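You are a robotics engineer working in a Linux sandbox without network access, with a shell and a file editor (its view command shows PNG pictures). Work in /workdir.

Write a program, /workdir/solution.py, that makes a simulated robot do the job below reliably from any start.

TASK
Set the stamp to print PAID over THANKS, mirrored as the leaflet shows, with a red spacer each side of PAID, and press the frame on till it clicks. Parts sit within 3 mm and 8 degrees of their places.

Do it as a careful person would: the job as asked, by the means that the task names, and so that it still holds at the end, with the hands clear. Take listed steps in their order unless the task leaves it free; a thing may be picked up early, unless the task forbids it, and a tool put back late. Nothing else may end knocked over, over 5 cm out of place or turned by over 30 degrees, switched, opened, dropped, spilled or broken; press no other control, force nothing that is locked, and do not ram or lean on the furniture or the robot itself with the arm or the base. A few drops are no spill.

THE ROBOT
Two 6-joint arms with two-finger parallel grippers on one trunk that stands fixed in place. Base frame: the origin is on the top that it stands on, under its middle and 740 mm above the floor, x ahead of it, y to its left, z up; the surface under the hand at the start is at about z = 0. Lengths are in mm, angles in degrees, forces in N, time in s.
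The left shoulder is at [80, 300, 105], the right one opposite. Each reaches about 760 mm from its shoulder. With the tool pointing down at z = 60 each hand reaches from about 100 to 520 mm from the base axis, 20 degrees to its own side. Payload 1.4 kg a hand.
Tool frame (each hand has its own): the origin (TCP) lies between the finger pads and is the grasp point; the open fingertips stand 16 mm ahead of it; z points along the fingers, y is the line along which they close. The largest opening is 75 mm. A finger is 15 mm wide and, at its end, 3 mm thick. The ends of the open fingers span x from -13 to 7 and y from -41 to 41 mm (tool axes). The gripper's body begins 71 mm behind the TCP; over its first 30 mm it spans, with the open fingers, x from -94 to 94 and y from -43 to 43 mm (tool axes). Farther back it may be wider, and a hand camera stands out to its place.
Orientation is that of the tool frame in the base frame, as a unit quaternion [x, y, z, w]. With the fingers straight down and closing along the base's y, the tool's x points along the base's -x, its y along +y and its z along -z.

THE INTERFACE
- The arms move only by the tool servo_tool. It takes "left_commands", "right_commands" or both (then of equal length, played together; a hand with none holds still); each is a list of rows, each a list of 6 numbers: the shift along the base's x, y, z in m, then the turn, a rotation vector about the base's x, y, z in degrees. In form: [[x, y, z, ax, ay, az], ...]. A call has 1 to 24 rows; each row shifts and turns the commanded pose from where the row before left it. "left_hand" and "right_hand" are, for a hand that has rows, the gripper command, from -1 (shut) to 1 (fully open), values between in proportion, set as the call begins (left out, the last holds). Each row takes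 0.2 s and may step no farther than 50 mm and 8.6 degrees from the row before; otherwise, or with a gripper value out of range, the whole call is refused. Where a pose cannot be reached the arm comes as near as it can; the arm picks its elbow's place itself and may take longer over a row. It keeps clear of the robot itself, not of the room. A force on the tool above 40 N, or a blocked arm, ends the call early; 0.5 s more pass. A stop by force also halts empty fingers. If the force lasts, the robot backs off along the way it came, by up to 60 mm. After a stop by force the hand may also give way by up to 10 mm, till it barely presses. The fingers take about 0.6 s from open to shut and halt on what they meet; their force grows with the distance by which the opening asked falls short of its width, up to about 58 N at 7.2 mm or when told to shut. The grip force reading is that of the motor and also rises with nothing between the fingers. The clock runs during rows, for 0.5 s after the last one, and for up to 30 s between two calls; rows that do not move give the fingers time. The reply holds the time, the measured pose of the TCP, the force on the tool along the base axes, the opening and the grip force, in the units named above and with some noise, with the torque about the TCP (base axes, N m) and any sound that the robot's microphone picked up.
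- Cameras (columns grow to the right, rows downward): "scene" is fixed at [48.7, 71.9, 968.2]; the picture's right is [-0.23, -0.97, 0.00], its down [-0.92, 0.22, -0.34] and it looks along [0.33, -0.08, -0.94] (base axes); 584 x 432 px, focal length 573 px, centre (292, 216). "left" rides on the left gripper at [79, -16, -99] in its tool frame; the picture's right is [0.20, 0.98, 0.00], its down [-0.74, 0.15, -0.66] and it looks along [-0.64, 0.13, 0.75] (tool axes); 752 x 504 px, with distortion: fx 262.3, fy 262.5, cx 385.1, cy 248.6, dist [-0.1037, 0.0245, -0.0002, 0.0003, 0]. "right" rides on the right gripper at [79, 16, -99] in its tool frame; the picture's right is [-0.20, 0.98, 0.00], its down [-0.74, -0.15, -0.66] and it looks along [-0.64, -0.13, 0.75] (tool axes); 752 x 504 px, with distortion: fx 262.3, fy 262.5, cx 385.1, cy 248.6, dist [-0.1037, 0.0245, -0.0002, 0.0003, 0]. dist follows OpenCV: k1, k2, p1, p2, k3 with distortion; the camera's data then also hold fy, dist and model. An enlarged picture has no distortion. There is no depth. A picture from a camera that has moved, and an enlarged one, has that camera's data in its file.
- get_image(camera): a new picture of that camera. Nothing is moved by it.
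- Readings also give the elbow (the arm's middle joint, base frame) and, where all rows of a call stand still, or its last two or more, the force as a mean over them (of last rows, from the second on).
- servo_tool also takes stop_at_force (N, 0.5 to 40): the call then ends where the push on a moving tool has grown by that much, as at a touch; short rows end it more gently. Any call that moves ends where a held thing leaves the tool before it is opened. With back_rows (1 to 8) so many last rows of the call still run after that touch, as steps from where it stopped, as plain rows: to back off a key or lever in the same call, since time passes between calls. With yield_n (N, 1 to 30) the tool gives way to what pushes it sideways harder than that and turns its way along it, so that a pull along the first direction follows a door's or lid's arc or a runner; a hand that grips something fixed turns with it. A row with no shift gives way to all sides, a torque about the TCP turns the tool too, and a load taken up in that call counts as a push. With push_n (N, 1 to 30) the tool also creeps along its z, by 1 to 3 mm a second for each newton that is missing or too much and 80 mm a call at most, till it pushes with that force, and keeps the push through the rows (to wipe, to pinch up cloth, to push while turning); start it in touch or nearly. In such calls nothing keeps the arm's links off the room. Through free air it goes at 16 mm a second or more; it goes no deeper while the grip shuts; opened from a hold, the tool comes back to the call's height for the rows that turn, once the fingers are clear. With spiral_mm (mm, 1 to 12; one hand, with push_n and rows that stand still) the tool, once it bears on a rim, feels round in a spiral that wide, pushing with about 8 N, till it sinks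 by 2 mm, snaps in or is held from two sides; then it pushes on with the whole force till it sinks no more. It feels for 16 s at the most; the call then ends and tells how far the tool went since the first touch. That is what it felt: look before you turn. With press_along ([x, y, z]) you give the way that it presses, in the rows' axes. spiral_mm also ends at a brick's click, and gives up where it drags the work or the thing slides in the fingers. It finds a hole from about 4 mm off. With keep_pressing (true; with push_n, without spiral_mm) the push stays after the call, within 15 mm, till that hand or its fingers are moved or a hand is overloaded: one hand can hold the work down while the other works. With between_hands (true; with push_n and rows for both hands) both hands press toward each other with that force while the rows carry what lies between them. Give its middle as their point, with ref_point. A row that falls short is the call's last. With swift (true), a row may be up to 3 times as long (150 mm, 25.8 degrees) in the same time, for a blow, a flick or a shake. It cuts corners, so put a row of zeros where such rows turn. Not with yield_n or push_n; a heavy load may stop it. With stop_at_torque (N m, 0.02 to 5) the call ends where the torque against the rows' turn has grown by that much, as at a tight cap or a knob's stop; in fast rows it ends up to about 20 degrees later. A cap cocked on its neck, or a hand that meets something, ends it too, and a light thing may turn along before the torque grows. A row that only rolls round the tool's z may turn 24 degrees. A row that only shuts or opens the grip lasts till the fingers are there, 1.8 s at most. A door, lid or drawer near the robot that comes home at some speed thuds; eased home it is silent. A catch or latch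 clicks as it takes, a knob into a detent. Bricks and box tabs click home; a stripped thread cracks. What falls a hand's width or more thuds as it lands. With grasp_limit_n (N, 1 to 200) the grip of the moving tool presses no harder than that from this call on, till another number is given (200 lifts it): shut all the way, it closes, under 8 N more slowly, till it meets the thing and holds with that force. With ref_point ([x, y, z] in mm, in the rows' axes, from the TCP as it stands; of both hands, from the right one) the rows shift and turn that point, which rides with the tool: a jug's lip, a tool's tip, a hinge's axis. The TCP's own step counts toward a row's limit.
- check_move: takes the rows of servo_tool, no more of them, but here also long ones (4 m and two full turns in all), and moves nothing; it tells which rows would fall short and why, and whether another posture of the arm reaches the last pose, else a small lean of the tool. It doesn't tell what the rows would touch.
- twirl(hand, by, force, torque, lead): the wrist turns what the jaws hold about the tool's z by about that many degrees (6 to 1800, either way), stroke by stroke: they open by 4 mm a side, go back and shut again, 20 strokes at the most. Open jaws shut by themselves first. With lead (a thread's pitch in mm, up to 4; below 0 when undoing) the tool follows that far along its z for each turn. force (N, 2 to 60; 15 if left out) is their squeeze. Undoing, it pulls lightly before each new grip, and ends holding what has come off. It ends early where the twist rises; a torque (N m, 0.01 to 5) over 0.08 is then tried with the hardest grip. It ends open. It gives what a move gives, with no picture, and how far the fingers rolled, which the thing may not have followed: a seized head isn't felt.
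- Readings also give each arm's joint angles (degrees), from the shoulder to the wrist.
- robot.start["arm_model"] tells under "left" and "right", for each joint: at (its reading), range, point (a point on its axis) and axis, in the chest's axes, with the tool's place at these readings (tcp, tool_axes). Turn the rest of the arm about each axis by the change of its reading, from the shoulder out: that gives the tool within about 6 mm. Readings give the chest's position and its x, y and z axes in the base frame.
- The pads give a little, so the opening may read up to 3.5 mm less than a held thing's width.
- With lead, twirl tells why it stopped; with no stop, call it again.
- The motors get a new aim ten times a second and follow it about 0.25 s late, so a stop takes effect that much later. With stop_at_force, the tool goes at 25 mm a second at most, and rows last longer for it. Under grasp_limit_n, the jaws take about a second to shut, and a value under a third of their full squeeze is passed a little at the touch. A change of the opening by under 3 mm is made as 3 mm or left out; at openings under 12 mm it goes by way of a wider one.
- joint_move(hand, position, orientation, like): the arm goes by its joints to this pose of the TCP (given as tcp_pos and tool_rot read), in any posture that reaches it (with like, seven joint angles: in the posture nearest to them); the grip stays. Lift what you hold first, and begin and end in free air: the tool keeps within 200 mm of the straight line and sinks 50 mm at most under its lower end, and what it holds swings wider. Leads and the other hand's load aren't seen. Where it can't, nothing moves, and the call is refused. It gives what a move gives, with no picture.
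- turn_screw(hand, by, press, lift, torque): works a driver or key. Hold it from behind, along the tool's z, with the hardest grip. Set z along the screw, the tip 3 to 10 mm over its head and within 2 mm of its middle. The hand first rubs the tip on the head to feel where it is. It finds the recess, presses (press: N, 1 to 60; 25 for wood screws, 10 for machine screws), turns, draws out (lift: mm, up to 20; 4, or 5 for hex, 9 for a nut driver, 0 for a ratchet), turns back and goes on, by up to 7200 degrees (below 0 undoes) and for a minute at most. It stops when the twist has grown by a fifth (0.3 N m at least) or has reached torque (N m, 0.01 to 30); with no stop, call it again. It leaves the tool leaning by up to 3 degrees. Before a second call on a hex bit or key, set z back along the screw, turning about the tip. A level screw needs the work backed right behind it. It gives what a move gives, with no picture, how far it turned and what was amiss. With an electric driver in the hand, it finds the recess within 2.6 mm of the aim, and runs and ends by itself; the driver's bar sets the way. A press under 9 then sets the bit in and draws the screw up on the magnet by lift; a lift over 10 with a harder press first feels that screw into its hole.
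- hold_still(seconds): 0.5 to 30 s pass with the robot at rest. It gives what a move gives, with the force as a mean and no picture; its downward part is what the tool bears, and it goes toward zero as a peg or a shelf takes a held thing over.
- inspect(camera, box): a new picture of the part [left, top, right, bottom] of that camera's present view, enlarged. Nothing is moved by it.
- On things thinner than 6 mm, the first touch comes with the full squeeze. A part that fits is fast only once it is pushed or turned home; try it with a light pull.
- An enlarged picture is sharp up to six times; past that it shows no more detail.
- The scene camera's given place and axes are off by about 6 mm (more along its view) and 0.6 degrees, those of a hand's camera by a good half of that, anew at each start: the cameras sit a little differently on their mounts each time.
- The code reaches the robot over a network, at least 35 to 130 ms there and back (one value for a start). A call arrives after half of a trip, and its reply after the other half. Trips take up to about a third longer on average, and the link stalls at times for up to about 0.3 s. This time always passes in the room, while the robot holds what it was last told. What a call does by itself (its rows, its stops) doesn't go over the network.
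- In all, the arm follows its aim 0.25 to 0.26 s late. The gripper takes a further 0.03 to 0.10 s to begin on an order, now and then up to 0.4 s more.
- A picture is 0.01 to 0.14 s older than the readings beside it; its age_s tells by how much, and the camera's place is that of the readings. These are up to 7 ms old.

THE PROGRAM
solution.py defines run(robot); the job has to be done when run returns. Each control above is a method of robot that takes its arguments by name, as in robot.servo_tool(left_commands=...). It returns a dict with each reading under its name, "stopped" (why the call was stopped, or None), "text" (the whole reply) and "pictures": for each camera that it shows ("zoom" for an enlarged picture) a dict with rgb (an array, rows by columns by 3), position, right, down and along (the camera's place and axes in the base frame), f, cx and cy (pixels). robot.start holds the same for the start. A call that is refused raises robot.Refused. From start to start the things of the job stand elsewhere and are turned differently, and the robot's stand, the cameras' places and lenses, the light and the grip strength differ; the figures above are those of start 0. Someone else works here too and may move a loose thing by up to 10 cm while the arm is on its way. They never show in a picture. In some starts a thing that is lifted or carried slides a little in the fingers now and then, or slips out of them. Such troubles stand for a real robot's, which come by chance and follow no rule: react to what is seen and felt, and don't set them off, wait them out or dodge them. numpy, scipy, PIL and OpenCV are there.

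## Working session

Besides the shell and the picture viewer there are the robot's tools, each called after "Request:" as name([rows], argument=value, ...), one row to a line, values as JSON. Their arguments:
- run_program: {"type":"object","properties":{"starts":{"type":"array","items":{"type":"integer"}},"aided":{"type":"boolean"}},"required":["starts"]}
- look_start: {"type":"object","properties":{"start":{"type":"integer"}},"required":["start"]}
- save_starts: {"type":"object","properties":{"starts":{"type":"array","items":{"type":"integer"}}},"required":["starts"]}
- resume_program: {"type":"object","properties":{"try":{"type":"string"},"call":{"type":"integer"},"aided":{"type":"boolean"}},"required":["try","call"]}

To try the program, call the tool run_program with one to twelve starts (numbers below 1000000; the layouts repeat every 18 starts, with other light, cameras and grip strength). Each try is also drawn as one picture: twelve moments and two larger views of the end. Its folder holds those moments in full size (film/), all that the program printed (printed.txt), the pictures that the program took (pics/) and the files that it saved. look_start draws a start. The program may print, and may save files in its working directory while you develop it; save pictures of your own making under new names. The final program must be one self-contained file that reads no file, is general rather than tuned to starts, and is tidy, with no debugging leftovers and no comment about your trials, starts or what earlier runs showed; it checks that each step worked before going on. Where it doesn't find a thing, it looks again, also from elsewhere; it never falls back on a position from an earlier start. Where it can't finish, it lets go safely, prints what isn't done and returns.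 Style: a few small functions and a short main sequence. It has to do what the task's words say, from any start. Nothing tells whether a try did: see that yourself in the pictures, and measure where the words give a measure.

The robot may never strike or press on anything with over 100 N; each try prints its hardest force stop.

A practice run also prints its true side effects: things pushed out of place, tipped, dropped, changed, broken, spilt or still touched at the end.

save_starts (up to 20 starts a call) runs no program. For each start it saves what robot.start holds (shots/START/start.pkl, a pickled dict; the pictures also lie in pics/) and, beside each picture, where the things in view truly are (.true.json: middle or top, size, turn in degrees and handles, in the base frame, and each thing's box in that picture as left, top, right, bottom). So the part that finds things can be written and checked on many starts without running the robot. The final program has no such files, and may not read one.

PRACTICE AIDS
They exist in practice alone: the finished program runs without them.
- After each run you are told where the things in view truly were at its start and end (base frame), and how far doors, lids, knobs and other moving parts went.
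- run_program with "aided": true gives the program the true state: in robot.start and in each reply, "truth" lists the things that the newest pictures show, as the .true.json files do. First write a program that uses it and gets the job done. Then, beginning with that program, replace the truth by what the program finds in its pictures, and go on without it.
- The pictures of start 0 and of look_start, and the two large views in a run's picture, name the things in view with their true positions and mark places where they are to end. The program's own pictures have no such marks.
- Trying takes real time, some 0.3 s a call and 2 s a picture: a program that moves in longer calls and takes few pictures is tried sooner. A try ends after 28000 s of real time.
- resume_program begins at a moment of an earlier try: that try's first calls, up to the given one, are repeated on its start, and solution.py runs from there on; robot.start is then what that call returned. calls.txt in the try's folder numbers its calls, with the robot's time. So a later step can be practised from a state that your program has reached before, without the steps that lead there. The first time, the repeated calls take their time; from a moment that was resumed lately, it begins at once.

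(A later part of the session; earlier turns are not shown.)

```bash
cd /workdir; cat src/e_ground.py src/f_plan.py
```

```text
# ---------------------------------------------------------------- the table from above

CELL = 2
TABLE = np.stack(np.meshgrid(np.arange(-250, 750, CELL), np.arange(-550, 550, CELL), [10], indexing="ij"), -1)[:, :, 0]
PLATES = (abs(abs(TABLE[..., :2] - (60, 0)) - (0, 300)) < (44, 108)).all(-1)  # on which the arms stand


def disc(radius):
    return cv2.getStructuringElement(cv2.MORPH_ELLIPSE, (int(radius / CELL) * 2 + 1,) * 2)


def morph(mask, operation, radius):
    return cv2.morphologyEx(mask.astype("u1"), operation, disc(radius)) > 0


def room(mask):
    """How far each cell is from the mask's edge."""
    return CELL * np.minimum(cv2.distanceTransform(mask.astype("u1"), cv2.DIST_L2, 5), 999)


def patches(mask):
    """The connected parts of a mask, each as a mask."""
    count, labels = cv2.connectedComponents(mask.astype("u1"))
    return (labels == i for i in range(1, count))


def cells(points):
    index = np.rint((points[..., :2] - TABLE[0, 0, :2]) / CELL).astype(int)
    return tuple(np.moveaxis(np.clip(index, 0, np.subtract(TABLE.shape[:2], 1)), -1, 0))


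class Overhead:
    """A view laid flat on the table, sorted by colour into ground (table or board) and things."""

    def __init__(self, view):
        rays = unit(TABLE - view.eye)
        self.eye, self.steep = view.eye, -rays[..., 2]
        seen = (self.steep > .48) & (rays @ view.T[:3, 2] > .45) & ~PLATES
        seen[seen] = view.shows(TABLE[seen])
        self.seen = morph(seen, cv2.MORPH_ERODE, 4)
        _, pink, warmth = cv2.split(view.sample(view.pixels(TABLE)))
        tint = pink / 3 - .12 * warmth
        values = np.sort(tint[self.seen])
        third = len(values) // 3
        self.tint = tint - values[third // 2 + (values[third:] - values[:-third]).argmin()]
        self.blue = self.seen & (warmth < np.percentile(warmth[self.seen & (self.tint < .02)], 20) - .5)
        self.other = morph(self.seen & (self.tint > .04) & ~self.blue, cv2.MORPH_CLOSE, 2)
        self.ground = self.seen & ~self.other & ~self.blue
        inner = morph(self.ground, cv2.MORPH_ERODE, 4)
        warmest, coldest = (s * cv2.dilate(np.where(inner, s * warmth, -9), disc(6)) for s in (1, -1))
        self.step = warmest - coldest > .3  # the board's edges

    def spots(self):
        """Patches of the size of a part: the likely kind and the middle of each, the nearest first."""
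        large = morph(self.other, cv2.MORPH_OPEN, 17)
        frames = morph(morph(self.blue, cv2.MORPH_CLOSE, 14), cv2.MORPH_OPEN, 14)
        small = morph(self.other & ~morph(large | frames, cv2.MORPH_DILATE, 4), cv2.MORPH_OPEN, 4)
        spots = []
        for kind, mask, least, most, height, rim in ((UNREAD, small, 130, 1500, 16, 6), (MOUNT, large, 4000, 16000, 32, 12),
                                                     (FRAME, frames, 4000, 9000, 10, 12)):
            for patch in patches(mask):
                middle, around = TABLE[patch].mean(0), morph(patch, cv2.MORPH_DILATE, rim) & ~patch
                if (least < patch.sum() * CELL ** 2 < most and self.ground[around].mean() > .5
                        and self.steep[cells(middle)] > .6 and trunk_room(np.linspace(middle, self.eye, 20)) > 10):
                    spacer = kind == UNREAD and np.median(self.tint[patch]) > .17
                    spots.append((SPACER if spacer else kind, at_height(self.eye, middle, height)))
        return sorted(spots, key=lambda spot: norm(spot[1] - self.eye))


def at_height(eye, point, height):
    return eye + (point - eye) * (eye[2] - height) / (eye[2] - point[2])


class Bench:
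    """What the hands have seen of the table."""

    def __init__(self):
        self.things, self.steep = [], np.zeros(TABLE.shape[:2])
        self.staged, self.tried = np.zeros(3), []  # where a part was last set down, and where blocks were laid flat
        self.ground, self.step, self.swings = self.steep > 0, self.steep > 0, cycle((0, -10, 10))

    def named(self, *names):
        return [thing for thing in self.things if thing.name in names]

    def known(self, kind, point):
        """The thing that a spot is taken to be."""
        kinds = (kind,) if kind in (MOUNT, FRAME, SPACER) else (*GLYPHS, UNREAD)
        near = [t for t in self.named(*kinds) if apart(t.place, point) < 14 + t.shape.radius * .7]
        return min(near, key=lambda thing: apart(thing.place, point), default=None)

    def remove(self, *things):
        self.things = [thing for thing in self.things if thing not in things]

    def forget_blocks(self):
        """They stay as things in the way."""
        for thing in self.named(*GLYPHS, UNREAD, SPACER):
            thing.name = None

    def examine(self, arm, kind, point):
        """Enlarge a spot and note what it is."""
        view = arm.look(point, SHAPES[kind].radius + 18)
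        if kind in (SPACER, UNREAD) and plain(view, point):
            return None
        name, T = identify(view, kind, point)
        if name is None and kind in (SPACER, UNREAD):
            name, T = identify(view, UNREAD if kind == SPACER else SPACER, point)
        old, new = self.known(name or kind, T[:3, 3]), Thing(name, T)
        if name is None and (old or kind in (MOUNT, FRAME)):
            return None
        self.remove(old, *self.named(*{name} & {MOUNT, FRAME}), *(t for t in self.named(None) if apart(t.place, point) < 25))
        self.things.append(new)
        return new if name else None

    def register(self, flat, spots):
        """Shift the things in view together onto their spots, for each arm's readings err in a way of their own."""
        things = [t for t in self.things if t.name != MOUNT and flat.steep[cells(t.place)] > .55]
        shifts = np.array([(point - t.place) * (1, 1, 0) for t in things for _, point in spots if apart(point, t.place) < 35])
        agreeing = max((shifts[norm(shifts - shift, axis=1) < 7] for shift in sorted(shifts, key=norm)), key=len, default=[])
        for thing in things if len(agreeing) > 2 else []:
            thing.T = pose(agreeing.mean(0)) @ thing.T

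    def scan(self, arm, near=None):
        """Bring up to date what the hand's camera shows. Gives the thing nearest to the point, looked at closely."""
        view = arm.look(hiding=True)
        flat = Overhead(view)
        spots = sorted(flat.spots(), key=lambda spot: 0 if near is None else apart(spot[1], near))
        self.register(flat, spots)
        first = self.examine(arm, *spots[0]) if spots else None
        if first:
            arm.level(first)
        flat = Overhead(arm.view(view.picture, hiding=True))
        better = flat.seen & (flat.steep > np.minimum(self.steep, .8))
        self.steep[better], self.ground[better], self.step[better] = flat.steep[better], flat.ground[better], flat.step[better]
        bare, found = room(flat.ground & (flat.steep > .6)) > 20, [first]
        for kind, point in flat.spots():
            thing = self.known(kind, point)
            if thing is None or thing not in found and thing.name == UNREAD and thing.upright:
                thing = self.examine(arm, kind, point)
            elif thing not in found and kind not in (MOUNT, FRAME) and flat.steep[cells(point)] > .75:
                thing.T[:3, 3] = at_height(flat.eye, point, thing.place[2])
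            found.append(thing)
        self.things = [t for t in self.things if t in found or t.name == MOUNT or not (
            bare[cells(t.place)] or any(f.name == t.name and apart(f.place, t.place) < 40 for f in filter(None, found)))]
        for large in self.named(MOUNT, FRAME):
            self.things = [t for t in self.things if t.name in (MOUNT, FRAME) or (
                abs(apply(inv(large.T), t.place))[:2] > ((50, 25) if t.name else (66, 42))).any()]
        return first

    def solid(self):
        """Where large things stand, or nothing has been seen."""
        return morph(~self.ground, cv2.MORPH_OPEN, 42)

    def heights(self, margin, without=None):
        """How high things may stand in each cell. The leaflet ahead leans back."""
        heights = np.where(TABLE[..., 0] > 300, 2 * room(morph(self.solid(), cv2.MORPH_DILATE, margin)), 0).astype("f4")
        for thing in self.things:
            if thing is not without:
                outline = cv2.convexHull(np.stack(cells(thing.points)[::-1], 1).astype("i4"))
                top = 53 if thing.name == MOUNT else np.ptp(thing.points[:, 2]) + 10
                layer = cv2.dilate(cv2.fillConvexPoly(0 * heights, outline, float(top)), disc(margin))
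                heights = np.maximum(heights, layer)
        return heights


def trunk_room(points):
    """How far the points stay from the robot's trunk, which has a wide foot and reaches back as it rises."""
    x, y, z = points.T
    return (np.hypot(x - np.clip(x, -.33 * np.maximum(z - 80, 0), 0), y) - np.interp(z, (35, 50, 80), (50, 38, 30))).min()


def headroom(heights, points):
    """How far the points stay above the things."""
    below = heights[cells(points)]
    return np.where(below > 0, points[:, 2] - below, 99).min()


def clearance(heights, points):
    return min(headroom(heights, points), trunk_room(points))


# ---------------------------------------------------------------- choosing grips and places

LEANS = (0, -12, 12, -24, 24, -36, 36)  # above 0 the fingers' heel comes down, below 0 the camera
SIDES = (X, -X, Y, -Y)
HOVER = 45


def grips(thing, cants=(0,)):
    """Tool poses that take the thing across two faces, the most upright first. A cant tips the hand sideways."""
    for lean, cant, axis, sense in product(LEANS, cants, (1,) if thing.name == FRAME else (1, 0, 2), (1, -1)):
        if abs(thing.T[2, axis]) < .4:
            standing = thing.name != FRAME and abs(thing.T[2, 2]) > .7
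            tips = 13 if standing else 2 if thing.name == FRAME else 9 if thing.leaning else 4 + abs(cant) / 5
            across = unit(sense * thing.T[:3, axis] * (1, 1, 0))
            yield (pose([*thing.place[:2], thing.foot + tips + 7 * np.sin(np.radians(abs(lean)))], np.c_[np.cross(Z, across), across, -Z])
                   @ pose((standing * np.clip(lean / 6, -4, 0), 0, 0)) @ turn(x=cant) @ turn(y=lean) @ pose(-TIP))


def in_hand(thing, grip):
    """The thing in the tool's axes, once the fingers have squared it up."""
    T = inv(grip) @ thing.T
    across = T[:3, abs(T[1, :3]).argmax()]
    return Thing(thing.name, pose(T[:3, 3] * (1, 0, 1), aligning(across * np.sign(across[1]), Y) @ T[:3, :3]))


def fits(arm, grip, gap, heights, foot=0):
    """Whether the open hand has room at this pose, and reaches it from above."""
    points = arm.points(raised(grip, -foot), gap)
    return headroom(heights, points) > 2 and trunk_room(points) > 3 and arm.reaches(grip, raised(grip, 38))


def easy(arm, grip):
    """Whether a pose is well within the joints' limits, with the camera and the wrist well away from the arm's foot."""
    camera, wrist = (arm.place_of(p)[0] for p in apply(grip, [arm.camera[:3, 3], WRIST]))
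    return camera > 115 and wrist > 165 and arm.ease(grip) > 10


def seatable(load, T):
    """Whether a thing held like this is square and upright, with no fingertip standing out toward its neighbour."""
    edge = apply(inv(T), np.linspace((7, 0, 16), (7, 0, -4), 11))
    return T[1, 1] > .995 and T[2, 2] < -.88 and (edge[edge[:, 2] < 14, 0] > .7 - load.shape.size[0] / 2).all()


def seating(bench, left, load, slot, spare=2):
    """The likeness of a held thing with which the hand can set it in the slot, the camera over the filled side."""
    for T in load.likenesses():
        tool = slot @ inv(T)
        if (seatable(load, T) and left.ease(tool, raised(tool, HOVER)) > spare
                and route(bench, left, raised(tool, HOVER), pose(unit(left.foot - slot[:3, 3]) * 10) @ tool)):
            return T


def rest_lean(load, up):
    """The lean at which a held thing, let go, comes to rest with this side up."""
    for T in load.likenesses():
        x, y, z = T[:3, :3] @ up
        lean = np.degrees(np.arctan2(x, -z))
        if abs(y) < .3 and abs(lean) < 61:
            return np.clip(lean, -40, 40), T


def useful(arm, thing, heights):
    """Whether the hand could take it from here and seat it, or else stand it up."""
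    for grip in grips(thing):
        load, steep = in_hand(thing, grip), .9 if thing.name == FRAME else .99
        if load.T[1, 1] > .9 and load.T[2, 2] < -steep if thing.upright else rest_lean(load, Z):
            if easy(arm, grip) and fits(arm, grip, round(load.width + 12), heights):
                return True
    return False


def staging(bench, arm, taker, load, ups, without=None):
    """Tool poses for setting a held thing down on clear, even ground where it is of use to the arm that takes it next."""
    def rank(spot):
        radius, own_radius = taker.place_of(spot)[0], arm.place_of(spot)[0]
        return radius > 410, .1 * max(radius, own_radius) - min(free[cells(spot)], 50)

    def placings(lean, T):
        for spot, roll in product(spots, (0, 30, -30, 60, -60, 90, -90)):
            tool = pose(spot) @ turn(z=heading(spot - arm.foot) + roll) @ DOWN @ turn(y=lean) @ pose(-T[:3, 3])
            up = (tool @ T)[:3, abs((tool @ T)[2, :3]).argmax()]
            rest = Thing(load.name, pose(spot, aligning(up * np.sign(up[2]), Z) @ (tool @ T)[:3, :3]))
            if free[cells(rest.points)].min() > 8:
                yield raised(tool, -rest.foot), Thing(load.name, raised(rest.T, -rest.foot))

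    heights = bench.heights(16, without)
    free = room(~bench.step & ~bench.solid() & (heights == 0))
    spots = sorted((p for p in TABLE[::10, ::10].reshape(-1, 3) if p[0] > 130 and free[cells(p)] > 22
                    and 215 < taker.place_of(p)[0] < 455 and 170 < arm.place_of(p)[0] < 430 and taker.place_of(p)[1] > -15
                    and all(apart(p, tried) > 30 for tried in bench.tried[-3:]) and not taker.misses(p)), key=rank)
    for lean, T in filter(None, (rest_lean(load, up) for up in ups)):
        for tool, rest in islice(placings(lean, T), 200):
            if (fits(arm, tool, round(load.width + 12), heights)
                    and any(useful(taker, Thing(load.name, like), heights) for like in rest.likenesses())):
                yield tool, rest


def choose_grip(bench, arm, left, thing, slot):
    """A grip that brings the thing a step on: into its slot, upright to the left hand, or at least nearer."""
    heights, spares = bench.heights(3, thing), (7, 3) * (arm is left and thing.name != UNREAD)
    tests = [lambda load, spare=spare: seating(bench, left, load, slot, spare) is not None for spare in spares] + [
        lambda load, ups=ups: any(staging(bench, arm, left, load, ups, thing)) for ups in ([Z], SIDES)]
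    for cants in ((0,), (15, -15))[:1 if thing.name == FRAME else 2]:
        options = [g for g in grips(thing, cants) if fits(arm, g, round(in_hand(thing, g).width + 12), heights, thing.foot)
                   and not any((abs(offset(g, T)) < (30, 30, 30, 9, 9, 9)).all() for T in arm.missed)]
        options.sort(key=lambda g: -min(arm.ease(g, raised(g, 38)), 7) - min(trunk_room(arm.points(g, 28)), 25) / 3)
        allowed = lru_cache(lambda i: route(bench, arm, raised(options[i], 38), options[i]))
        for test, i in product(tests, range(len(options))):
            if test(in_hand(thing, options[i])) and allowed(i):
                return options[i]
    raise OutOfReach(f"the {arm.name} hand has no grip on the {thing.name}")


def route(bench, arm, goal, *onward):
    """A short way to a pose that keeps well clear of the things and that the robot allows, or None."""
    heights, ends = bench.heights(15), (arm.pose, goal)
    spare = [clearance(heights, arm.points(T)) - 2 for T in ends]

    def ways():
        tight, (first, last, back) = [], ([[], *([hub] for hub in arm.hubs(T))] for T in (*ends, arm.before))
        first += [[arm.before, *hub] for hub in back if spare[0] < 25]
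        for via in sorted((a + b for a, b in product(first, last)), key=len):
            way = arm.path(*via, goal)
            lack = max(min(35, *(s + .4 * apart(T[:3, 3], end[:3, 3]) for s, end in zip(spare, ends)))
                       - clearance(heights, arm.points(T)) for T in way[1:])
            if lack <= 0:
                yield via, way
            elif lack < 25:
                tight.append((lack, via, way))
        yield from (entry[1:] for entry in sorted(tight, key=lambda entry: entry[0])[:2])

    for via, way in ways():
        objection = arm.objection(*via, goal, *onward)
        if not objection or "no clear posture" in objection:
            return None if objection else way
    return None
```

```bash
cd /workdir; cat src/g_act.py src/h_stamp.py src/z_main.py
```

```text
# ---------------------------------------------------------------- moving things

SURVEY = {  # radius, bearing and lean of the poses from which each hand looks the table over
    "left": ((300, 0, 0), (300, 33, 0), (300, 62, 0), (170, 85, 18), (230, 135, 0), (150, 45, 0), (170, 0, 0)),
    "right": ((300, 0, 0), (300, 25, 0), (300, 50, 0), (425, 37, 12), (420, 22, 12), (410, 3, 12),
              (175, -5, -15), (160, 55, -15), (135, 105, 3)),
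}
REST = (210, -15, 125)


def travel(bench, arm, *goals, gap=75):
    """Go to the first of these poses that can be reached, and come to rest. An empty hand opens this wide."""
    way = next(filter(None, (route(bench, arm, goal) for goal in goals if arm.reaches(goal))), None)
    if way is None:
        raise OutOfReach(f"the {arm.name} arm has no way there")
    arm.before = arm.pose
    if arm.play(rows(way + way[-1:] * 3), None if arm.load else gap)["stopped"]:
        raise Setback(f"the {arm.name} arm was stopped on its way")


def lift(arm, height):
    while height > 20 and not arm.reaches(raised(arm.pose, height)):
        height -= 5
    goal = raised(arm.pose, height)
    arm.move(goal)
    if goal[2, 3] - arm.pose[2, 3] > 8:
        arm.move(raised(arm.pose, goal[2, 3] - arm.pose[2, 3]))


def park(bench, arm):
    rest = arm.polar(*REST)
    if apart(arm.pose[:3, 3], rest[:3, 3]) > 30:
        with suppress(Setback):
            travel(bench, arm, rest)


def lookouts(arm, swing=0):
    return [arm.polar(radius, bearing + swing, 110, lean) for radius, bearing, lean in SURVEY[arm.name]]


def calibrate(arm):
    views = []
    for T in lookouts(arm)[2::-1] + [arm.polar(*REST)]:
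        arm.play(rows(arm.path(T)), 75)
        views.append(arm.look(apply(arm.pose, (6, 0, 15)), 48))
    arm.calibrate(views)


def survey(bench, arm, swing):
    for T in lookouts(arm, swing):
        if arm.place_of(T[:3, 3])[0] < 350 or headroom(bench.heights(12), arm.points(T)) > 10:
            with suppress(Setback):
                travel(bench, arm, T)
                bench.scan(arm)
    park(bench, arm)


def visit(bench, arm, point):
    """Look at a place from close by. Gives the thing that is nearest to it."""
    bearing, heights = heading(point - arm.foot), bench.heights(12)
    asides = (95, -95) if arm.holds(FRAME) else (0,)
    views = [pose([*point[:2], 15]) @ turn(z=bearing + roll) @ DOWN @ turn(y=lean) @ pose((-ahead, aside, -95))
             for ahead, lean in ((30, 0), (30, 20), (-25, 0), (-25, -15), (-60, -15), (-60, 0))
             for roll, aside in product((0, 45, -45, 90, -90), asides)]
    views += sorted((T for T in lookouts(arm) if apply(inv(T @ arm.camera), point)[2] > 100
                     and apart(T[:3, 3], point) < 130), key=lambda T: apart(T[:3, 3], point))
    views = [T for T in views if clearance(heights, arm.points(T)) > 15 and arm.place_of(T[:3, 3])[0] > 130]
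    travel(bench, arm, *views)
    return bench.scan(arm, point)


def approach(bench, arm, thing):
    """Look closely at a thing, which may have been moved. Gives it as it is now."""
    name, seen = thing.name, visit(bench, arm, thing.place)
    names = (name, UNREAD) if name != UNREAD else (*GLYPHS, UNREAD)
    if seen and seen.name in names and apart(seen.place, thing.place) < 40:
        bench.remove(thing)
    if thing in bench.things:
        seen = bench.examine(arm, name if name in (MOUNT, FRAME, SPACER) else UNREAD, thing.place)
        if seen:
            arm.level(seen)
        elif name != MOUNT:
            thing.name = None
    if not (seen and seen.name in names):
        raise Setback(f"the {name} is not where it was")
    return seen


def check_load(arm):
    """See how the held thing sits in the fingers, where it is squeezed and may slide or turn. Tells if it was seen."""
    thing, across = arm.carried(), abs(arm.load.T[1, :3]).round()
    shape = thing.shape.scaled(1 + across * min(0, (arm.gap + 1.1) / arm.load.width - 1))
    view = arm.look(thing.place, shape.radius + 9)
    T, share = fit(view, shape, search(view, shape, [thing.T], 9, .7)[0], slack=np.r_[3, 3, 3, .1 + 6 * across])
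    if share < .85:
        T, share = fit(view, shape, T, slack=(3, 3, 3, 8, 8, 8))
    debug("load", thing.name, (inv(arm.pose) @ T)[:3, 3], offset(thing.T, T), round(share, 2), arm.gap, fitted(view, thing.name))
    if share > .68:
        arm.load.T = inv(arm.pose) @ T
    return share > .68


def take(bench, arm, thing, grip):
    held, relation = in_hand(thing, grip), inv(thing.T) @ grip
    travel(bench, arm, raised(grip, 38), gap=held.width + 12)
    height, reach = 38, 24
    for _ in range(8):
        if not follow(arm.look(thing.place, thing.shape.radius + reach + 3), thing, reach):
            raise Setback(f"the {thing.name} is not where it was")
        arm.level(thing)
        grip = thing.T @ relation
        if apart(grip[:3, 3], arm.pose[:3, 3]) < 3 or height == 38:
            height = {38: 24, 24: 7, 7: 0}[height]
        arm.move(raised(grip, height), 10)
        if height == 0:
            break
        reach = 5
    else:
        raise Setback(f"the hand did not settle over the {thing.name}")
    if norm(grip[:3, 3] - arm.pose[:3, 3]) > 1.3:
        arm.move(grip)
    debug("grip", offset(grip, arm.pose))
    if norm(grip[:3, 3] - arm.pose[:3, 3]) > 5:
        arm.missed.append(grip)
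        raise Setback(f"the {arm.name} hand did not get down to the {thing.name}")
    arm.grip(0)
    held.T[[0, 2], 3] = apply(inv(arm.pose), thing.place)[[0, 2]]
    arm.load = held
    bench.remove(thing)
    lift(arm, 55)


def lower(arm, depth, step=3):
    """Go down till the hand is held up, and ease off. Tells whether it touched."""
    start, lags = arm.pose[2, 3], []
    for i in range(1, int(depth / step) + 1):
        arm.play([[0, 0, -step / 1000, 0, 0, 0]])
        lags.append(arm.pose[2, 3] - (start - i * step))
        if i > 2 and lags[-1] > np.median(lags[1:-1][:4]) + 3:
            arm.play([[0, 0, .002, 0, 0, 0]])
            return True
    return False


def let_go(arm, spare=12):
    arm.grip(arm.load.width + spare)
    arm.load = None
    lift(arm, 45)


def set_down(bench, arm, left):
    """Set the load down where the left hand can go on with it, or else where this hand can take it afresh."""
    def plan():
        for taker, ups in product((left, arm), ([Z], SIDES)):
            for tool, rest in staging(bench, arm, taker, arm.load, ups):
                if route(bench, arm, raised(tool, 38), tool):
                    return tool, rest
        raise Setback(f"no room for the {arm.load.name}")

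    visit(bench, arm, plan()[1].place)
    check_load(arm)
    tool, rest = plan()
    travel(bench, arm, raised(tool, 38))
    arm.move(raised(tool, 26))
    lower(arm, 48)
    rest.T[:3, 3] = arm.carried().place
    let_go(arm)
    bench.things.append(rest)
    bench.staged = rest.place.copy()
    if abs(rest.T[2, 2]) < .5:
        bench.tried.append(bench.staged)


# ---------------------------------------------------------------- the stamp

ROWS = ((15.5, (SPACER, *"DIAP", SPACER)), (-15.5, "SKNAHT"))  # as seen from above, left to right
DEPTH, POISE = 9.2, 13.5  # of a channel, and how high over its slot a block is lined up
PARTS = [Thing(name, pose((14 * i - 35.9, y, SHAPES[name].size[2] / 2 - DEPTH)))
         for y, names in ROWS for i, name in enumerate(names)] + [Thing(FRAME, pose((0, 0, 4.4)))]


class Stamp:
    """The mount and the parts that are in it, which are posed in the mount's axes."""

    def __init__(self, bench, arm):
        self.bench, self.arm, self.parts, self.mount = bench, arm, [], Thing(MOUNT, pose())

    def note(self, parts):
        self.parts = parts
        self.mount.shape.fill(parts)

    def locate(self):
        """Find the mount anew. Its x points away from the arm, and keeps to that end once parts are in."""
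        seen = approach(self.bench, self.arm, self.bench.named(MOUNT)[0])
        outward = self.mount.T[:3, 0] if self.parts else seen.place - self.arm.foot
        self.mount.T = max(seen.likenesses(), key=lambda T: T[:3, 0] @ outward)

    def sight(self, reach=4):
        """Look at the mount past the fingers and what they hold."""
        view, tilt = self.arm.look(self.mount.place, 54 + reach, hiding=True), 2 if reach > 10 else .3
        if not follow(view, self.mount, reach, (10, 10, 10, tilt, tilt, 4)):
            raise Setback("the mount is not where it was")
        if reach > 10:
            self.arm.level(self.mount)
            self.bench.named(MOUNT)[0].T = self.mount.T
        return self.arm.view(view.picture, hiding=True)

    def overlook(self):
        """A view of the whole mount from above, which a load does not hide."""
        views = product((0, 15, -15), (40, 10), (45, -45) if self.arm.load else (0,))
        travel(self.bench, self.arm, *(self.mount.T @ pose((x, y, 66)) @ DOWN @ turn(y=lean) for lean, x, y in views))
        return self.sight(22)

    def find(self, view, part):
        """The block as it stands at or a little beyond its place in the channel, or None."""
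        def score(result):
            T, share = result
            if part.name == SPACER:
                return share + np.mean(view.sample(view.pixels(apply(T, GRID[10:-10, 12:-12] - 2.5 * Z)))[..., 1] > .6)
            face = view.sample(view.pixels(apply(T, GRID)), ink)
            return share + cv2.matchTemplate(face, TEMPLATES[part.name], cv2.TM_CCOEFF_NORMED).max()

        place = self.mount.T @ part.T
        ink = ink_map(view, place[:3, 3])
        best = max((fit(view, part.shape, place @ pose((x, 0, 0)), (.6, .4, .25, .15), (3, .3, .02, .02, .02, .02))
                    for x in range(0, 13, 2) if part.place[0] + x < 37), key=score)
        debug("  find", part.name, offset(place, best[0])[:2], round(best[1], 2), round(score(best) - best[1], 2))
        if score(best) > 1.33:
            return Thing(part.name, part.T @ pose((offset(place, best[0])[0], 0, 0)))

    def review(self):
        """Look into the channels, and note the blocks up to the first that is not in its place."""
        view, parts = self.overlook(), []
        view.screens.append((self.mount.T, self.mount.shape.own_boxes))
        for part in PARTS[:-1]:
            block = self.find(view, part)
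            if block is None:
                break
            parts.append(block)
            view.screens.append((self.mount.T @ block.T, block.shape.boxes))
        self.note(parts)

    def closed(self):
        """Whether the frame is seen to lie flat on the mount."""
        view, place = self.overlook(), self.mount.T @ PARTS[-1].T
        view.screens += [(self.mount.T @ part.T, part.shape.boxes) for part in self.parts[:-1]]
        T, share = fit(view, SHAPES[FRAME], place)
        debug("closed", offset(place, T), share)
        return share > .45 and (abs(offset(place, T)) < (3, 3, 4, 8, 8, 8)).all()

    def entry(self, part):
        """Where the next part comes down: a block a little beyond its neighbour, and tipped away from it."""
        row = [other.place[0] + 14 for other in self.parts if other.place[1] == part.place[1]]
        return part.T if part.name == FRAME else pose((max([part.place[0], *row]) + 4.5, *part.place[1:]), rot(y=2.5))

    def miss(self, slot):
        """Where the load is, seen from a pose in the mount's axes."""
        return offset(self.mount.T @ slot, self.arm.carried().T)

    def tool(self, slot):
        return self.mount.T @ slot @ inv(self.arm.load.T)

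    def shift(self, by):
        """Move the hand along the mount's axes, and look."""
        self.arm.move(pose(self.mount.T[:3, :3] @ by) @ self.arm.pose, 3)
        self.sight()

    def align(self, slot, tolerance):
        """Bring the load through free air to a pose in the mount's axes."""
        arm, gain = self.arm, 1
        for _ in range(7):
            arm.move(nudge(arm.carried().T, gain * offset(arm.carried().T, self.mount.T @ slot)) @ inv(arm.load.T), 8)
            self.sight(6)
            debug("align", self.miss(slot), arm.force)
            if (abs(self.miss(slot)) < tolerance).all():
                return
            if self.miss(slot)[2] > 3 and arm.force[2] > 5:
                raise Setback(f"the {arm.load.name} is held up above its place")
            gain = .75

    def release(self, slot):
        part = Thing(self.arm.load.name, slot)
        let_go(self.arm, 8)
        self.note(self.parts + [part])


def sink(stamp, slot, height):
    """Lower the load till it is this high over its slot, steering while it is above the rim. Tells how high it ends."""
    for _ in range(14):
        _, y, z = stamp.miss(slot)[:3]
        debug("sink", stamp.miss(slot), stamp.arm.force, round(height, 1))
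        if z < height + 1.5:
            break
        y *= z > DEPTH - 2
        if abs(y) < (1 if z > DEPTH - .5 else 1.7):
            stamp.shift((0, -.7 * y, max(height - z, -6) * (stamp.arm.force[2] < 4.5)))
        else:
            stamp.shift((0, -.7 * y, .7 * max(DEPTH + 2 - z, 0)))
    return stamp.miss(slot)[2]


def close_up(stamp, slot, near):
    """Slide the load along its row till it meets the neighbour. Gives how far the hand is held back."""
    lag = 0
    for _ in range(7):
        x, y, z = stamp.miss(slot)[:3]
        debug("close", stamp.miss(slot), stamp.arm.force, round(lag, 1))
        if x < near or lag > 8:
            break
        step = min(x + 3 - near, 6)
        stamp.shift((-step, *(z > DEPTH - 2) * .7 * np.array([-y, POISE - z])))
        lag += step - (x - stamp.miss(slot)[0])
    return lag


def hover(stamp, *poses):
    """Bring the load to the first of these poses in the mount's axes that can be reached, and look at both."""
    arm = stamp.arm
    travel(stamp.bench, arm, *map(stamp.tool, poses))
    if not (check_load(arm) and seatable(arm.load, arm.load.T)):
        raise Setback(f"the {arm.load.name} has moved in the fingers")
    stamp.sight(22)


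def seat(stamp, part):
    """Bring the held block down beside its neighbour and up against it; with no room beside, they meet above the rim."""
    arm, slot, beside = stamp.arm, part.T, stamp.entry(part)
    crowded = beside[0, 3] > 35
    hover(stamp, raised(beside, HOVER))
    stamp.align(raised(beside, 30), (3, 3, 4, 2, 2, 2))
    stamp.align(raised(beside, POISE), (2, .9, 2.3, 2, 2, 1.5))
    lag = close_up(stamp, slot, 1.8) if crowded else 0
    height = np.clip(2 - apply(slot @ inv(arm.load.T), hand_points(14))[:, 2].min(), 1.5, 4)
    if sink(stamp, slot, height) > 6:
        for away in ((lag + 2, 0, 6), (7, 0, 3)):  # so as not to drag the neighbour out
            stamp.shift(away)
        raise Setback(f"the {part.name} did not enter the channel")
    if not crowded:
        close_up(stamp, slot, 1)
    stamp.release(slot)
    stamp.review()


def cap(stamp, frame):
    """Lower the held frame over the blocks and press it till it clicks."""
    arm, slot, middle = stamp.arm, frame.T, np.mean([part.place[0] for part in stamp.parts])
    hover(stamp, *(slot @ pose((x, y, HOVER)) for x, y in product((10, -20), (85, -85))))
    for aside in np.sign(stamp.miss(slot)[1]) * np.array([55, 25]):
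        stamp.align(slot @ pose((middle, aside, 38)), 20)
    stamp.align(slot @ pose((middle, 0, 34)), (2, 2, 4, 2, 2, 1.5))
    stamp.align(slot @ pose((middle, 0, 20)), (.7, .6, 2, 1.5, 1.5, .6))
    arm.heard = ""
    for _ in range(12):
        x, y, z = stamp.miss(slot)[:3]
        debug("cap", stamp.miss(slot), arm.force)
        if z < 6:
            break
        stamp.shift((.7 * (middle - x), -.7 * y, -4 * (arm.force[2] < 4)))
    else:
        raise Setback("the frame does not go over the blocks")
    for force in (8, 16, 24, 30):
        arm.play([[0] * 6] * 12, push_n=force, press_along=[0, 0, -1])
        debug("press", force, stamp.miss(slot), arm.force, arm.heard)
        if "snap" in arm.heard or "click" in arm.heard:
            return stamp.release(slot)
    raise Setback("the frame did not click")


# ---------------------------------------------------------------- the job


def look_for(bench, arms, *names):
    """Unless such a thing is known, survey the table anew, from other poses each time."""
    if not bench.named(*names):
        bench.things, swing = bench.named(MOUNT), next(bench.swings)
        park(bench, arms[0])
        for arm in arms[::-1]:
            survey(bench, arm, swing)
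        debug("things", *[f"{t.name}{t.place.round().astype(int).tolist()}{'' if t.upright else '*'}" for t in bench.things])
    if not bench.named(*names):
        raise Setback(f"no {names[0]} is in sight")


def pick_up(bench, arms, name, slot):
    """Take the part, or else a block that has to be stood up to be read. Where one arm has failed, the other tries."""
    def rank(choice):
        thing, arm = choice
        from_left, from_right = (apart(thing.place, one.foot) for one in arms)
        for_left = from_left < max(410, from_right) or apart(thing.place, bench.staged) < 40
        return arm.misses(thing.place), thing.name != name, not thing.upright, from_left, (arm is left) != for_left

    left, names = arms[0], [name] + [UNREAD] * (name in GLYPHS)
    look_for(bench, arms, *names)
    thing, arm = min(product(bench.named(*names), arms), key=rank)
    park(bench, arms[arm is left])
    try:
        thing = approach(bench, arm, thing)
        debug("take", arm.name, thing.name, thing.place, round(thing.T[2, 2], 2))
        if thing.name in names:
            arm.grip(thing.shape.size[1] + 12)
            take(bench, arm, thing, choose_grip(bench, arm, left, thing, slot))
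    except OutOfReach:
        arm.missed.append(thing.T)
        raise


def back_off(arms):
    for arm in arms:
        if arm.pose[2, 3] < 85:
            with suppress(Slip):
                lift(arm, 40)


def fit_next(bench, arms, stamp, unsure):
    """Get the next part to the left hand, by way of the table if need be, and put it in."""
    (left, right), count, tries, setbacks = arms, len(stamp.parts), 0, 0
    for step in range(1, 45):
        if step % 15 == 0:
            bench.forget_blocks()
        try:
            if unsure:
                look_for(bench, arms, MOUNT)
                park(bench, right)
                stamp.locate()
                unsure = left.holds(FRAME)
                if not unsure:
                    stamp.review()
            if len(stamp.parts) > count:
                return
            part, holder = PARTS[len(stamp.parts)], next((arm for arm in arms if arm.load), None)
            place = stamp.mount.T @ stamp.entry(part)
            seen = holder and check_load(holder)
            ready = seating(bench, left, left.load, place) if left.holds(part.name) and seen and tries < 2 else None
            if ready is not None:
                left.load.T, tries = ready, tries + 1
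                (cap if part.name == FRAME else seat)(stamp, part)
                unsure = False
            elif holder:
                set_down(bench, holder, left)
                tries = 0
            else:
                pick_up(bench, arms, part.name, place)
        except Setback as setback:
            setbacks, unsure = setbacks + 1, len(stamp.parts) < len(PARTS)
            back_off(arms)
            if setbacks > 10:
                raise
            if setbacks % 4 == 0:
                bench.forget_blocks()
            elif isinstance(setback, Slip):
                bench.things.append(setback.thing)
    raise Setback("too many steps were needed")


def withdraw(bench, arms):
    """Set down whatever is still held, and take the hands clear."""
    for arm in arms:
        with suppress(Setback):
            if arm.load:
                set_down(bench, arm, arms[0])
        park(bench, arm)
        with suppress(Slip):
            if arm.load:
                lower(arm, 150)
                let_go(arm)


def run(robot):
    arms, bench = [Arm(robot, name) for name in ("left", "right")], Bench()
    stamp = Stamp(bench, arms[0])
    try:
        for arm in arms:
            calibrate(arm)
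        while len(stamp.parts) < len(PARTS):
            fit_next(bench, arms, stamp, unsure=not stamp.parts)
        if not stamp.closed():
            raise Setback("the frame has clicked but is not seen to lie flat")
        print("Done: the blocks are in and the frame has clicked.")
    except (Setback, robot.Refused) as reason:
        print(f"Not done: {reason}. Still to go in: {', '.join(part.name for part in PARTS[len(stamp.parts):]) or 'nothing'}.")
    withdraw(bench, arms)
```

```bash
cd /workdir/exp; cat t43.py; cat st.py; cat ed.py; cat logger.py; cat ../build.py; cat t42.py
```

```text
from st import *
b,arms,st=restore('28:90'); thing=b.things[st['thing']]; print(thing.T.round(2), b.named(MOUNT)[0].T.round(2))
h=b.heights(3,thing)
for an in ('right','left'):
  arm=arms[an]
  for cants in ((0,),(15,-15)):
    for g in grips(thing,cants):
        if arm.reaches(g,raised(g,38)):
            P=arm.points(raised(g,-thing.foot),round(in_hand(thing,g).width+12)); below=h[cells(P)]; d=np.where(below>0,P[:,2]-below,99); i=d.argmin()
            print(an,cants,g[:3,2].round(2),g[:3,1].round(2),'ease %.0f'%arm.ease(g,raised(g,38)),'head %.0f'%d[i],P[i].round(),below[i])
cv2.imwrite('/workdir/pics/m.png',picture(b))
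from dev import *
class Fake:
    def __init__(s,start): s.start=start
    def check_move(s,**k): return {'text':'ok'}
def restore(run,i=0):
    L=load(run); st=[e['notes']['state'] for e in L if 'state' in e.get('notes',{})][i]
    start=pickle.load(open(f'/workdir/shots/{int(run.split(":")[1])%18}/start.pkl','rb')); r=Fake(start)
    arms={n:Arm(r,n) for n in ('left','right')}
    for n,(tilts,j,rdg,gap) in st['arms'].items(): a=arms[n]; a.tilts,a.joints,a.reading,a.gap=tilts,j,rdg,gap
    b=Bench(); b.things=[Thing(n,T) for n,T in st['things']]; sh=TABLE.shape[:2]
    b.ground=np.unpackbits(st['ground'])[:sh[0]*sh[1]].reshape(sh)>0; b.step=np.unpackbits(st['step'])[:sh[0]*sh[1]].reshape(sh)>0
    return b,arms,st
def picture(b,extra=()):
    h=b.heights(16); free=room(~b.step&~b.solid()&(h==0)); im=np.zeros(h.shape+(3,),'u1'); im[b.ground]=(90,90,90); im[b.solid()]=(60,0,60); im[h>0]+=np.array((0,0,120),'u1'); im[b.step]=(0,255,255); im[free>22]=(0,160,0)
    for p in extra: im[cells(p)]=255
    im=cv2.resize(im[::-1,::-1],None,fx=2,fy=2,interpolation=0); H,W=h.shape
    for t in b.things:
        i,j=cells(t.place); cv2.putText(im,str(t.name)[:2],(int(2*(W-j))-8,int(2*(H-i))+5),0,.5,(255,255,255),1)
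    return im[300:900,250:1050]

def state(tag):
    st=pickle.load(open(f'/workdir/states/{tag}.pkl','rb')); n=int(tag.split('_')[1])
    r=Fake(pickle.load(open(f'/workdir/shots/{n%18}/start.pkl','rb'))); arms={k:Arm(r,k) for k in ('left','right')}
    for k,v in st['arms'].items():
        arms[k].__dict__.update(v); arms[k].load=v['load'] and Thing(*v['load'])
    b=Bench(); b.things=[Thing(n,T) for n,T in st['things']]; b.ground,b.step,b.steep,b.tried=st['ground'],st['step'],st['steep'],st['tried']
    s=Stamp(b,arms['left']); s.mount.T=st['mount']; s.parts=[Thing(*p) for p in st['parts']]
    return b,arms,s
def sub(f,a,b,n=1):
    f='/workdir/src/'+f if '/' not in f else f
    s=open(f).read(); assert s.count(a)>=1,(f,a); assert n==0 or s.count(a)==n,(f,a,s.count(a)); open(f,'w').write(s.replace(a,b))
def func(f,name,new):
    """replace a top-level function or class"""
    import re
    f='/workdir/src/'+f; s=open(f).read()
    m=re.search(r'^(def|class) %s\b.*?(?=^\S|\Z)'%name,s,re.S|re.M); assert m,name
    tail='\n\n' if m.end()<len(s) else ''
    open(f,'w').write(s[:m.start()]+(new.strip('\n')+'\n'+tail if new else '')+s[m.end():])
def meth(f,name,new):
    import re
    f='/workdir/src/'+f; s=open(f).read()
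    m=re.search(r'^    def %s\b.*?\n(?=\n    \S|\n\n\S|\Z)'%name,s,re.S|re.M); assert m,name
    open(f,'w').write(s[:m.start()]+(new.strip('\n')+'\n' if new else '')+s[m.end()+(0 if new else 1):])


# ---- development harness
import pickle, traceback, time as _time
np.set_printoptions(suppress=True, precision=2, linewidth=200)
LOG = []; DBG = open('dbg.txt', 'w')
def tname(t):
    n = t['name']; return SPACER if 'spacer' in n else n[7].upper() if n.startswith('letter') else MOUNT if 'mount' in n else FRAME if 'frame' in n else n
class Spy:
    def __init__(s, r):
        s._r = r; s.start = r.start
        if 'arm_model' not in r.start or len(r.start.get('pictures', {})) < 3:
            s.start = {**r.hold_still(seconds=.5), **{'arm_model': {'left': {'at': [0.38, 25.74, 0.0, 76.85, 78.7, 89.69, 0.37], 'range': [[-148.0, 173.0], [-88.0, 118.0], [0.0, 0.0], [2.0, 175.0], [-88.0, 88.0], [2.0, 178.0], [-118.0, 118.0]], 'point': [[60.0, 300.0, -40.9], [80.0, 299.8, 0.0], [80.0, 299.8, 0.0], [194.6, 299.1, 237.8], [446.8, 297.4, 243.0], [484.6, 297.2, 168.1], [444.4, 297.3, 133.7]], 'axis': [[0.0, 0.0, -1.0], [0.0066, 1.0, 0.0], [0.0, 0.0, 0.0], [0.0066, 1.0, 0.0], [0.0066, 1.0, 0.0], [0.9997, -0.0066, -0.0225], [0.0225, 0.0053, 0.9997]], 'slides': [False, False, False, False, False, False, False], 'tcp': [397.4, 296.6, 3.7], 'tool_axes': [[-0.9997, 0.0001, 0.0225], [0.0, 1.0, -0.0053], [-0.0225, -0.0053, -0.9997]]}, 'right': {'at': [0.41, 26.57, 0.0, 73.86, 81.37, 89.66, 0.29], 'range': [[-148.0, 173.0], [-88.0, 118.0], [0.0, 0.0], [2.0, 175.0], [-88.0, 88.0], [2.0, 178.0], [-118.0, 118.0]], 'point': [[60.0, -300.0, -40.9], [80.0, -299.8, 0.0], [80.0, -299.8, 0.0], [198.1, -299.0, 236.2], [449.9, -297.2, 250.8], [487.0, -297.0, 175.6], [446.5, -297.0, 141.6]], 'axis': [[0.0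, 0.0, 1.0], [-0.0071, 1.0, 0.0], [0.0, 0.0, 0.0], [-0.0071, 1.0, 0.0], [-0.0071, 1.0, 0.0], [-0.9995, -0.0071, 0.0313], [-0.0314, 0.0058, -0.9995]], 'slides': [False, False, False, False, False, False, False], 'tcp': [398.4, -296.4, 12.0], 'tool_axes': [[-0.9995, -0.002, 0.0313], [-0.0018, 1.0, 0.0058], [-0.0314, 0.0058, -0.9995]]}}, 'chest position': [-0.1, 0.1, 104.9], 'chest axes': [[1.0, 0.0, 0.0], [0.0, 1.0, 0.0], [0.0, 0.0, 1.0]]}}; s.start['pictures'] = {c: r.get_image(camera=c)['pictures'][c] for c in ('left', 'right')}
        pass; s.Refused = r.Refused; s.truth = r.start.get('truth'); s.n = 0; s._log('start', {}, s.start)
    def _log(s, kind, kw, r):
        e = {k: v for k, v in r.items() if k != 'pictures'}; e['kind'] = kind; e['args'] = kw; e['n'] = s.n; s.n += 1
        e['pics'] = {c: {k: v for k, v in p.items() if k != 'rgb'} for c, p in (r.get('pictures') or {}).items()}
        if r.get('truth'): s.truth = r['truth']
        s.last = r; LOG.append(e)
    def __getattr__(s, name):
        f = getattr(s._r, name)
        def g(**kw):
            r = f(**kw); s._log(name, kw, r); return r
        return g
def note(**kw): LOG[-1].setdefault('notes', {}).update(kw)
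_look = Arm.look
def _look2(self, *a, **k):
    v = _look(self, *a, **k); v.n = LOG[-1]['n']; note(T=v.T, screens=v.screens, tool=self.pose, arm=self.name); return v
Arm.look = _look2
def debug(*a):
    print(LOG[-1]['n'], *[' '.join('%5.1f' % x for x in b) + ' |' if isinstance(b, np.ndarray) else b for b in a], file=DBG, flush=True)
def _init(self, m):
    Exception.__init__(self, m); debug('SETBACK', m); SETBACKS.append(m)
    if len(SETBACKS) > 20: raise RuntimeError('too many setbacks')
SETBACKS = []
_choose = choose_grip
def choose_grip(bench, arm, left, thing, slot):
    try: return _choose(bench, arm, left, thing, slot)
    except OutOfReach:
        note(state=dict(things=[(t.name, t.T) for t in bench.things], ground=np.packbits(bench.ground), step=np.packbits(bench.step), thing=bench.things.index(thing), slot=slot, arm=arm.name,
                        arms={a.name: (a.tilts, a.joints, a.reading, a.gap) for a in (arm, left)})); raise
Setback.__init__ = _init
_fit = fit; _last = [None]
def fit(view, shape, T, *a, **k):
    r = _fit(view, shape, T, *a, **k); _last[0] = r; return r
def _note(view, name, val):
    d = LOG[getattr(view, 'n', -1)].setdefault('notes', {}); d['fit%s%d' % (name, len(d))] = val
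def fitted(view, name): _note(view, name, _last[0]); return ''
_follow = follow
def follow(view, thing, *a, **k):
    r = _follow(view, thing, *a, **k); _note(view, thing.name, _last[0])
    if not r: debug('follow failed', thing.name, round(_last[0][1], 2))
    return r
_identify = identify
def identify(view, kind, point):
    name, T = _identify(view, kind, point); _note(view, name or kind, (T, _fit(view, SHAPES[name], T, (.15,))[1] if name else 0)); LOG[view.n]['notes']['spot'] = (kind, point); return name, T
_run = run
def run(robot):
    spy = Spy(robot); t0 = _time.process_time()
    try: _run(spy)
    except Exception as e: traceback.print_exc(file=DBG); DBG.flush(); print(repr(e))
    finally:
        pickle.dump(LOG, open('log.pkl', 'wb')); print('calls', spy.n, 'cpu', round(_time.process_time() - t0))
import sys,glob
parts=sorted(glob.glob('/workdir/src/[a-y]_*.py'))
args=sys.argv[1:]
if args==['final']: parts+=['/workdir/src/z_main.py']
elif not args: parts+=['/workdir/src/z_main.py','/workdir/exp/logger.py']
else: parts+=['/workdir/exp/'+a for a in args]+['/workdir/exp/logger.py']
s=''.join(open(p).read() for p in parts); compile(s,'solution.py','exec'); open('/workdir/solution.py','w').write(s); print(len(s.splitlines()),'lines')
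import glob,pickle,numpy as np,sys
for d in sorted(glob.glob('/workdir/runs/'+sys.argv[1]+'*')):
    try: ls=open(d+'/dbg.txt').read().splitlines()
    except: continue
    L=None; cur=[]
    for i,l in enumerate(ls):
        w=l.replace('|','').split()
        if len(w)>1 and w[1]=='press':
            if ' press' not in ls[i-1]: cur=[]; prev=ls[i-1].replace('|','').split()[2:8]; ld=(['0 0 0 0 0 0']+[x for x in ls[:i] if ' load frame' in x])[-1].split()[3:6]
            cur.append(w)
            if 'snap' in l or ' press' not in ls[min(i+1,len(ls)-1)]:
                L=L or pickle.load(open(d+'/log.pkl','rb')); e=L[int(w[0])]; p=np.array(e['left_tcp_pos']); 
                print(d[-11:].replace('_start',':'),'SNAP' if 'snap' in l else 'fail',w[2].rjust(2),'r%d'%np.hypot(p[0]-60,p[1]-300),'ld',ld[0].rjust(4),ld[2],'pre',*[x.rjust(4) for x in prev],'| 8:',*[x.rjust(4) for x in cur[0][3:9]],'| end',*[x.rjust(4) for x in w[3:8]],w[11])
```

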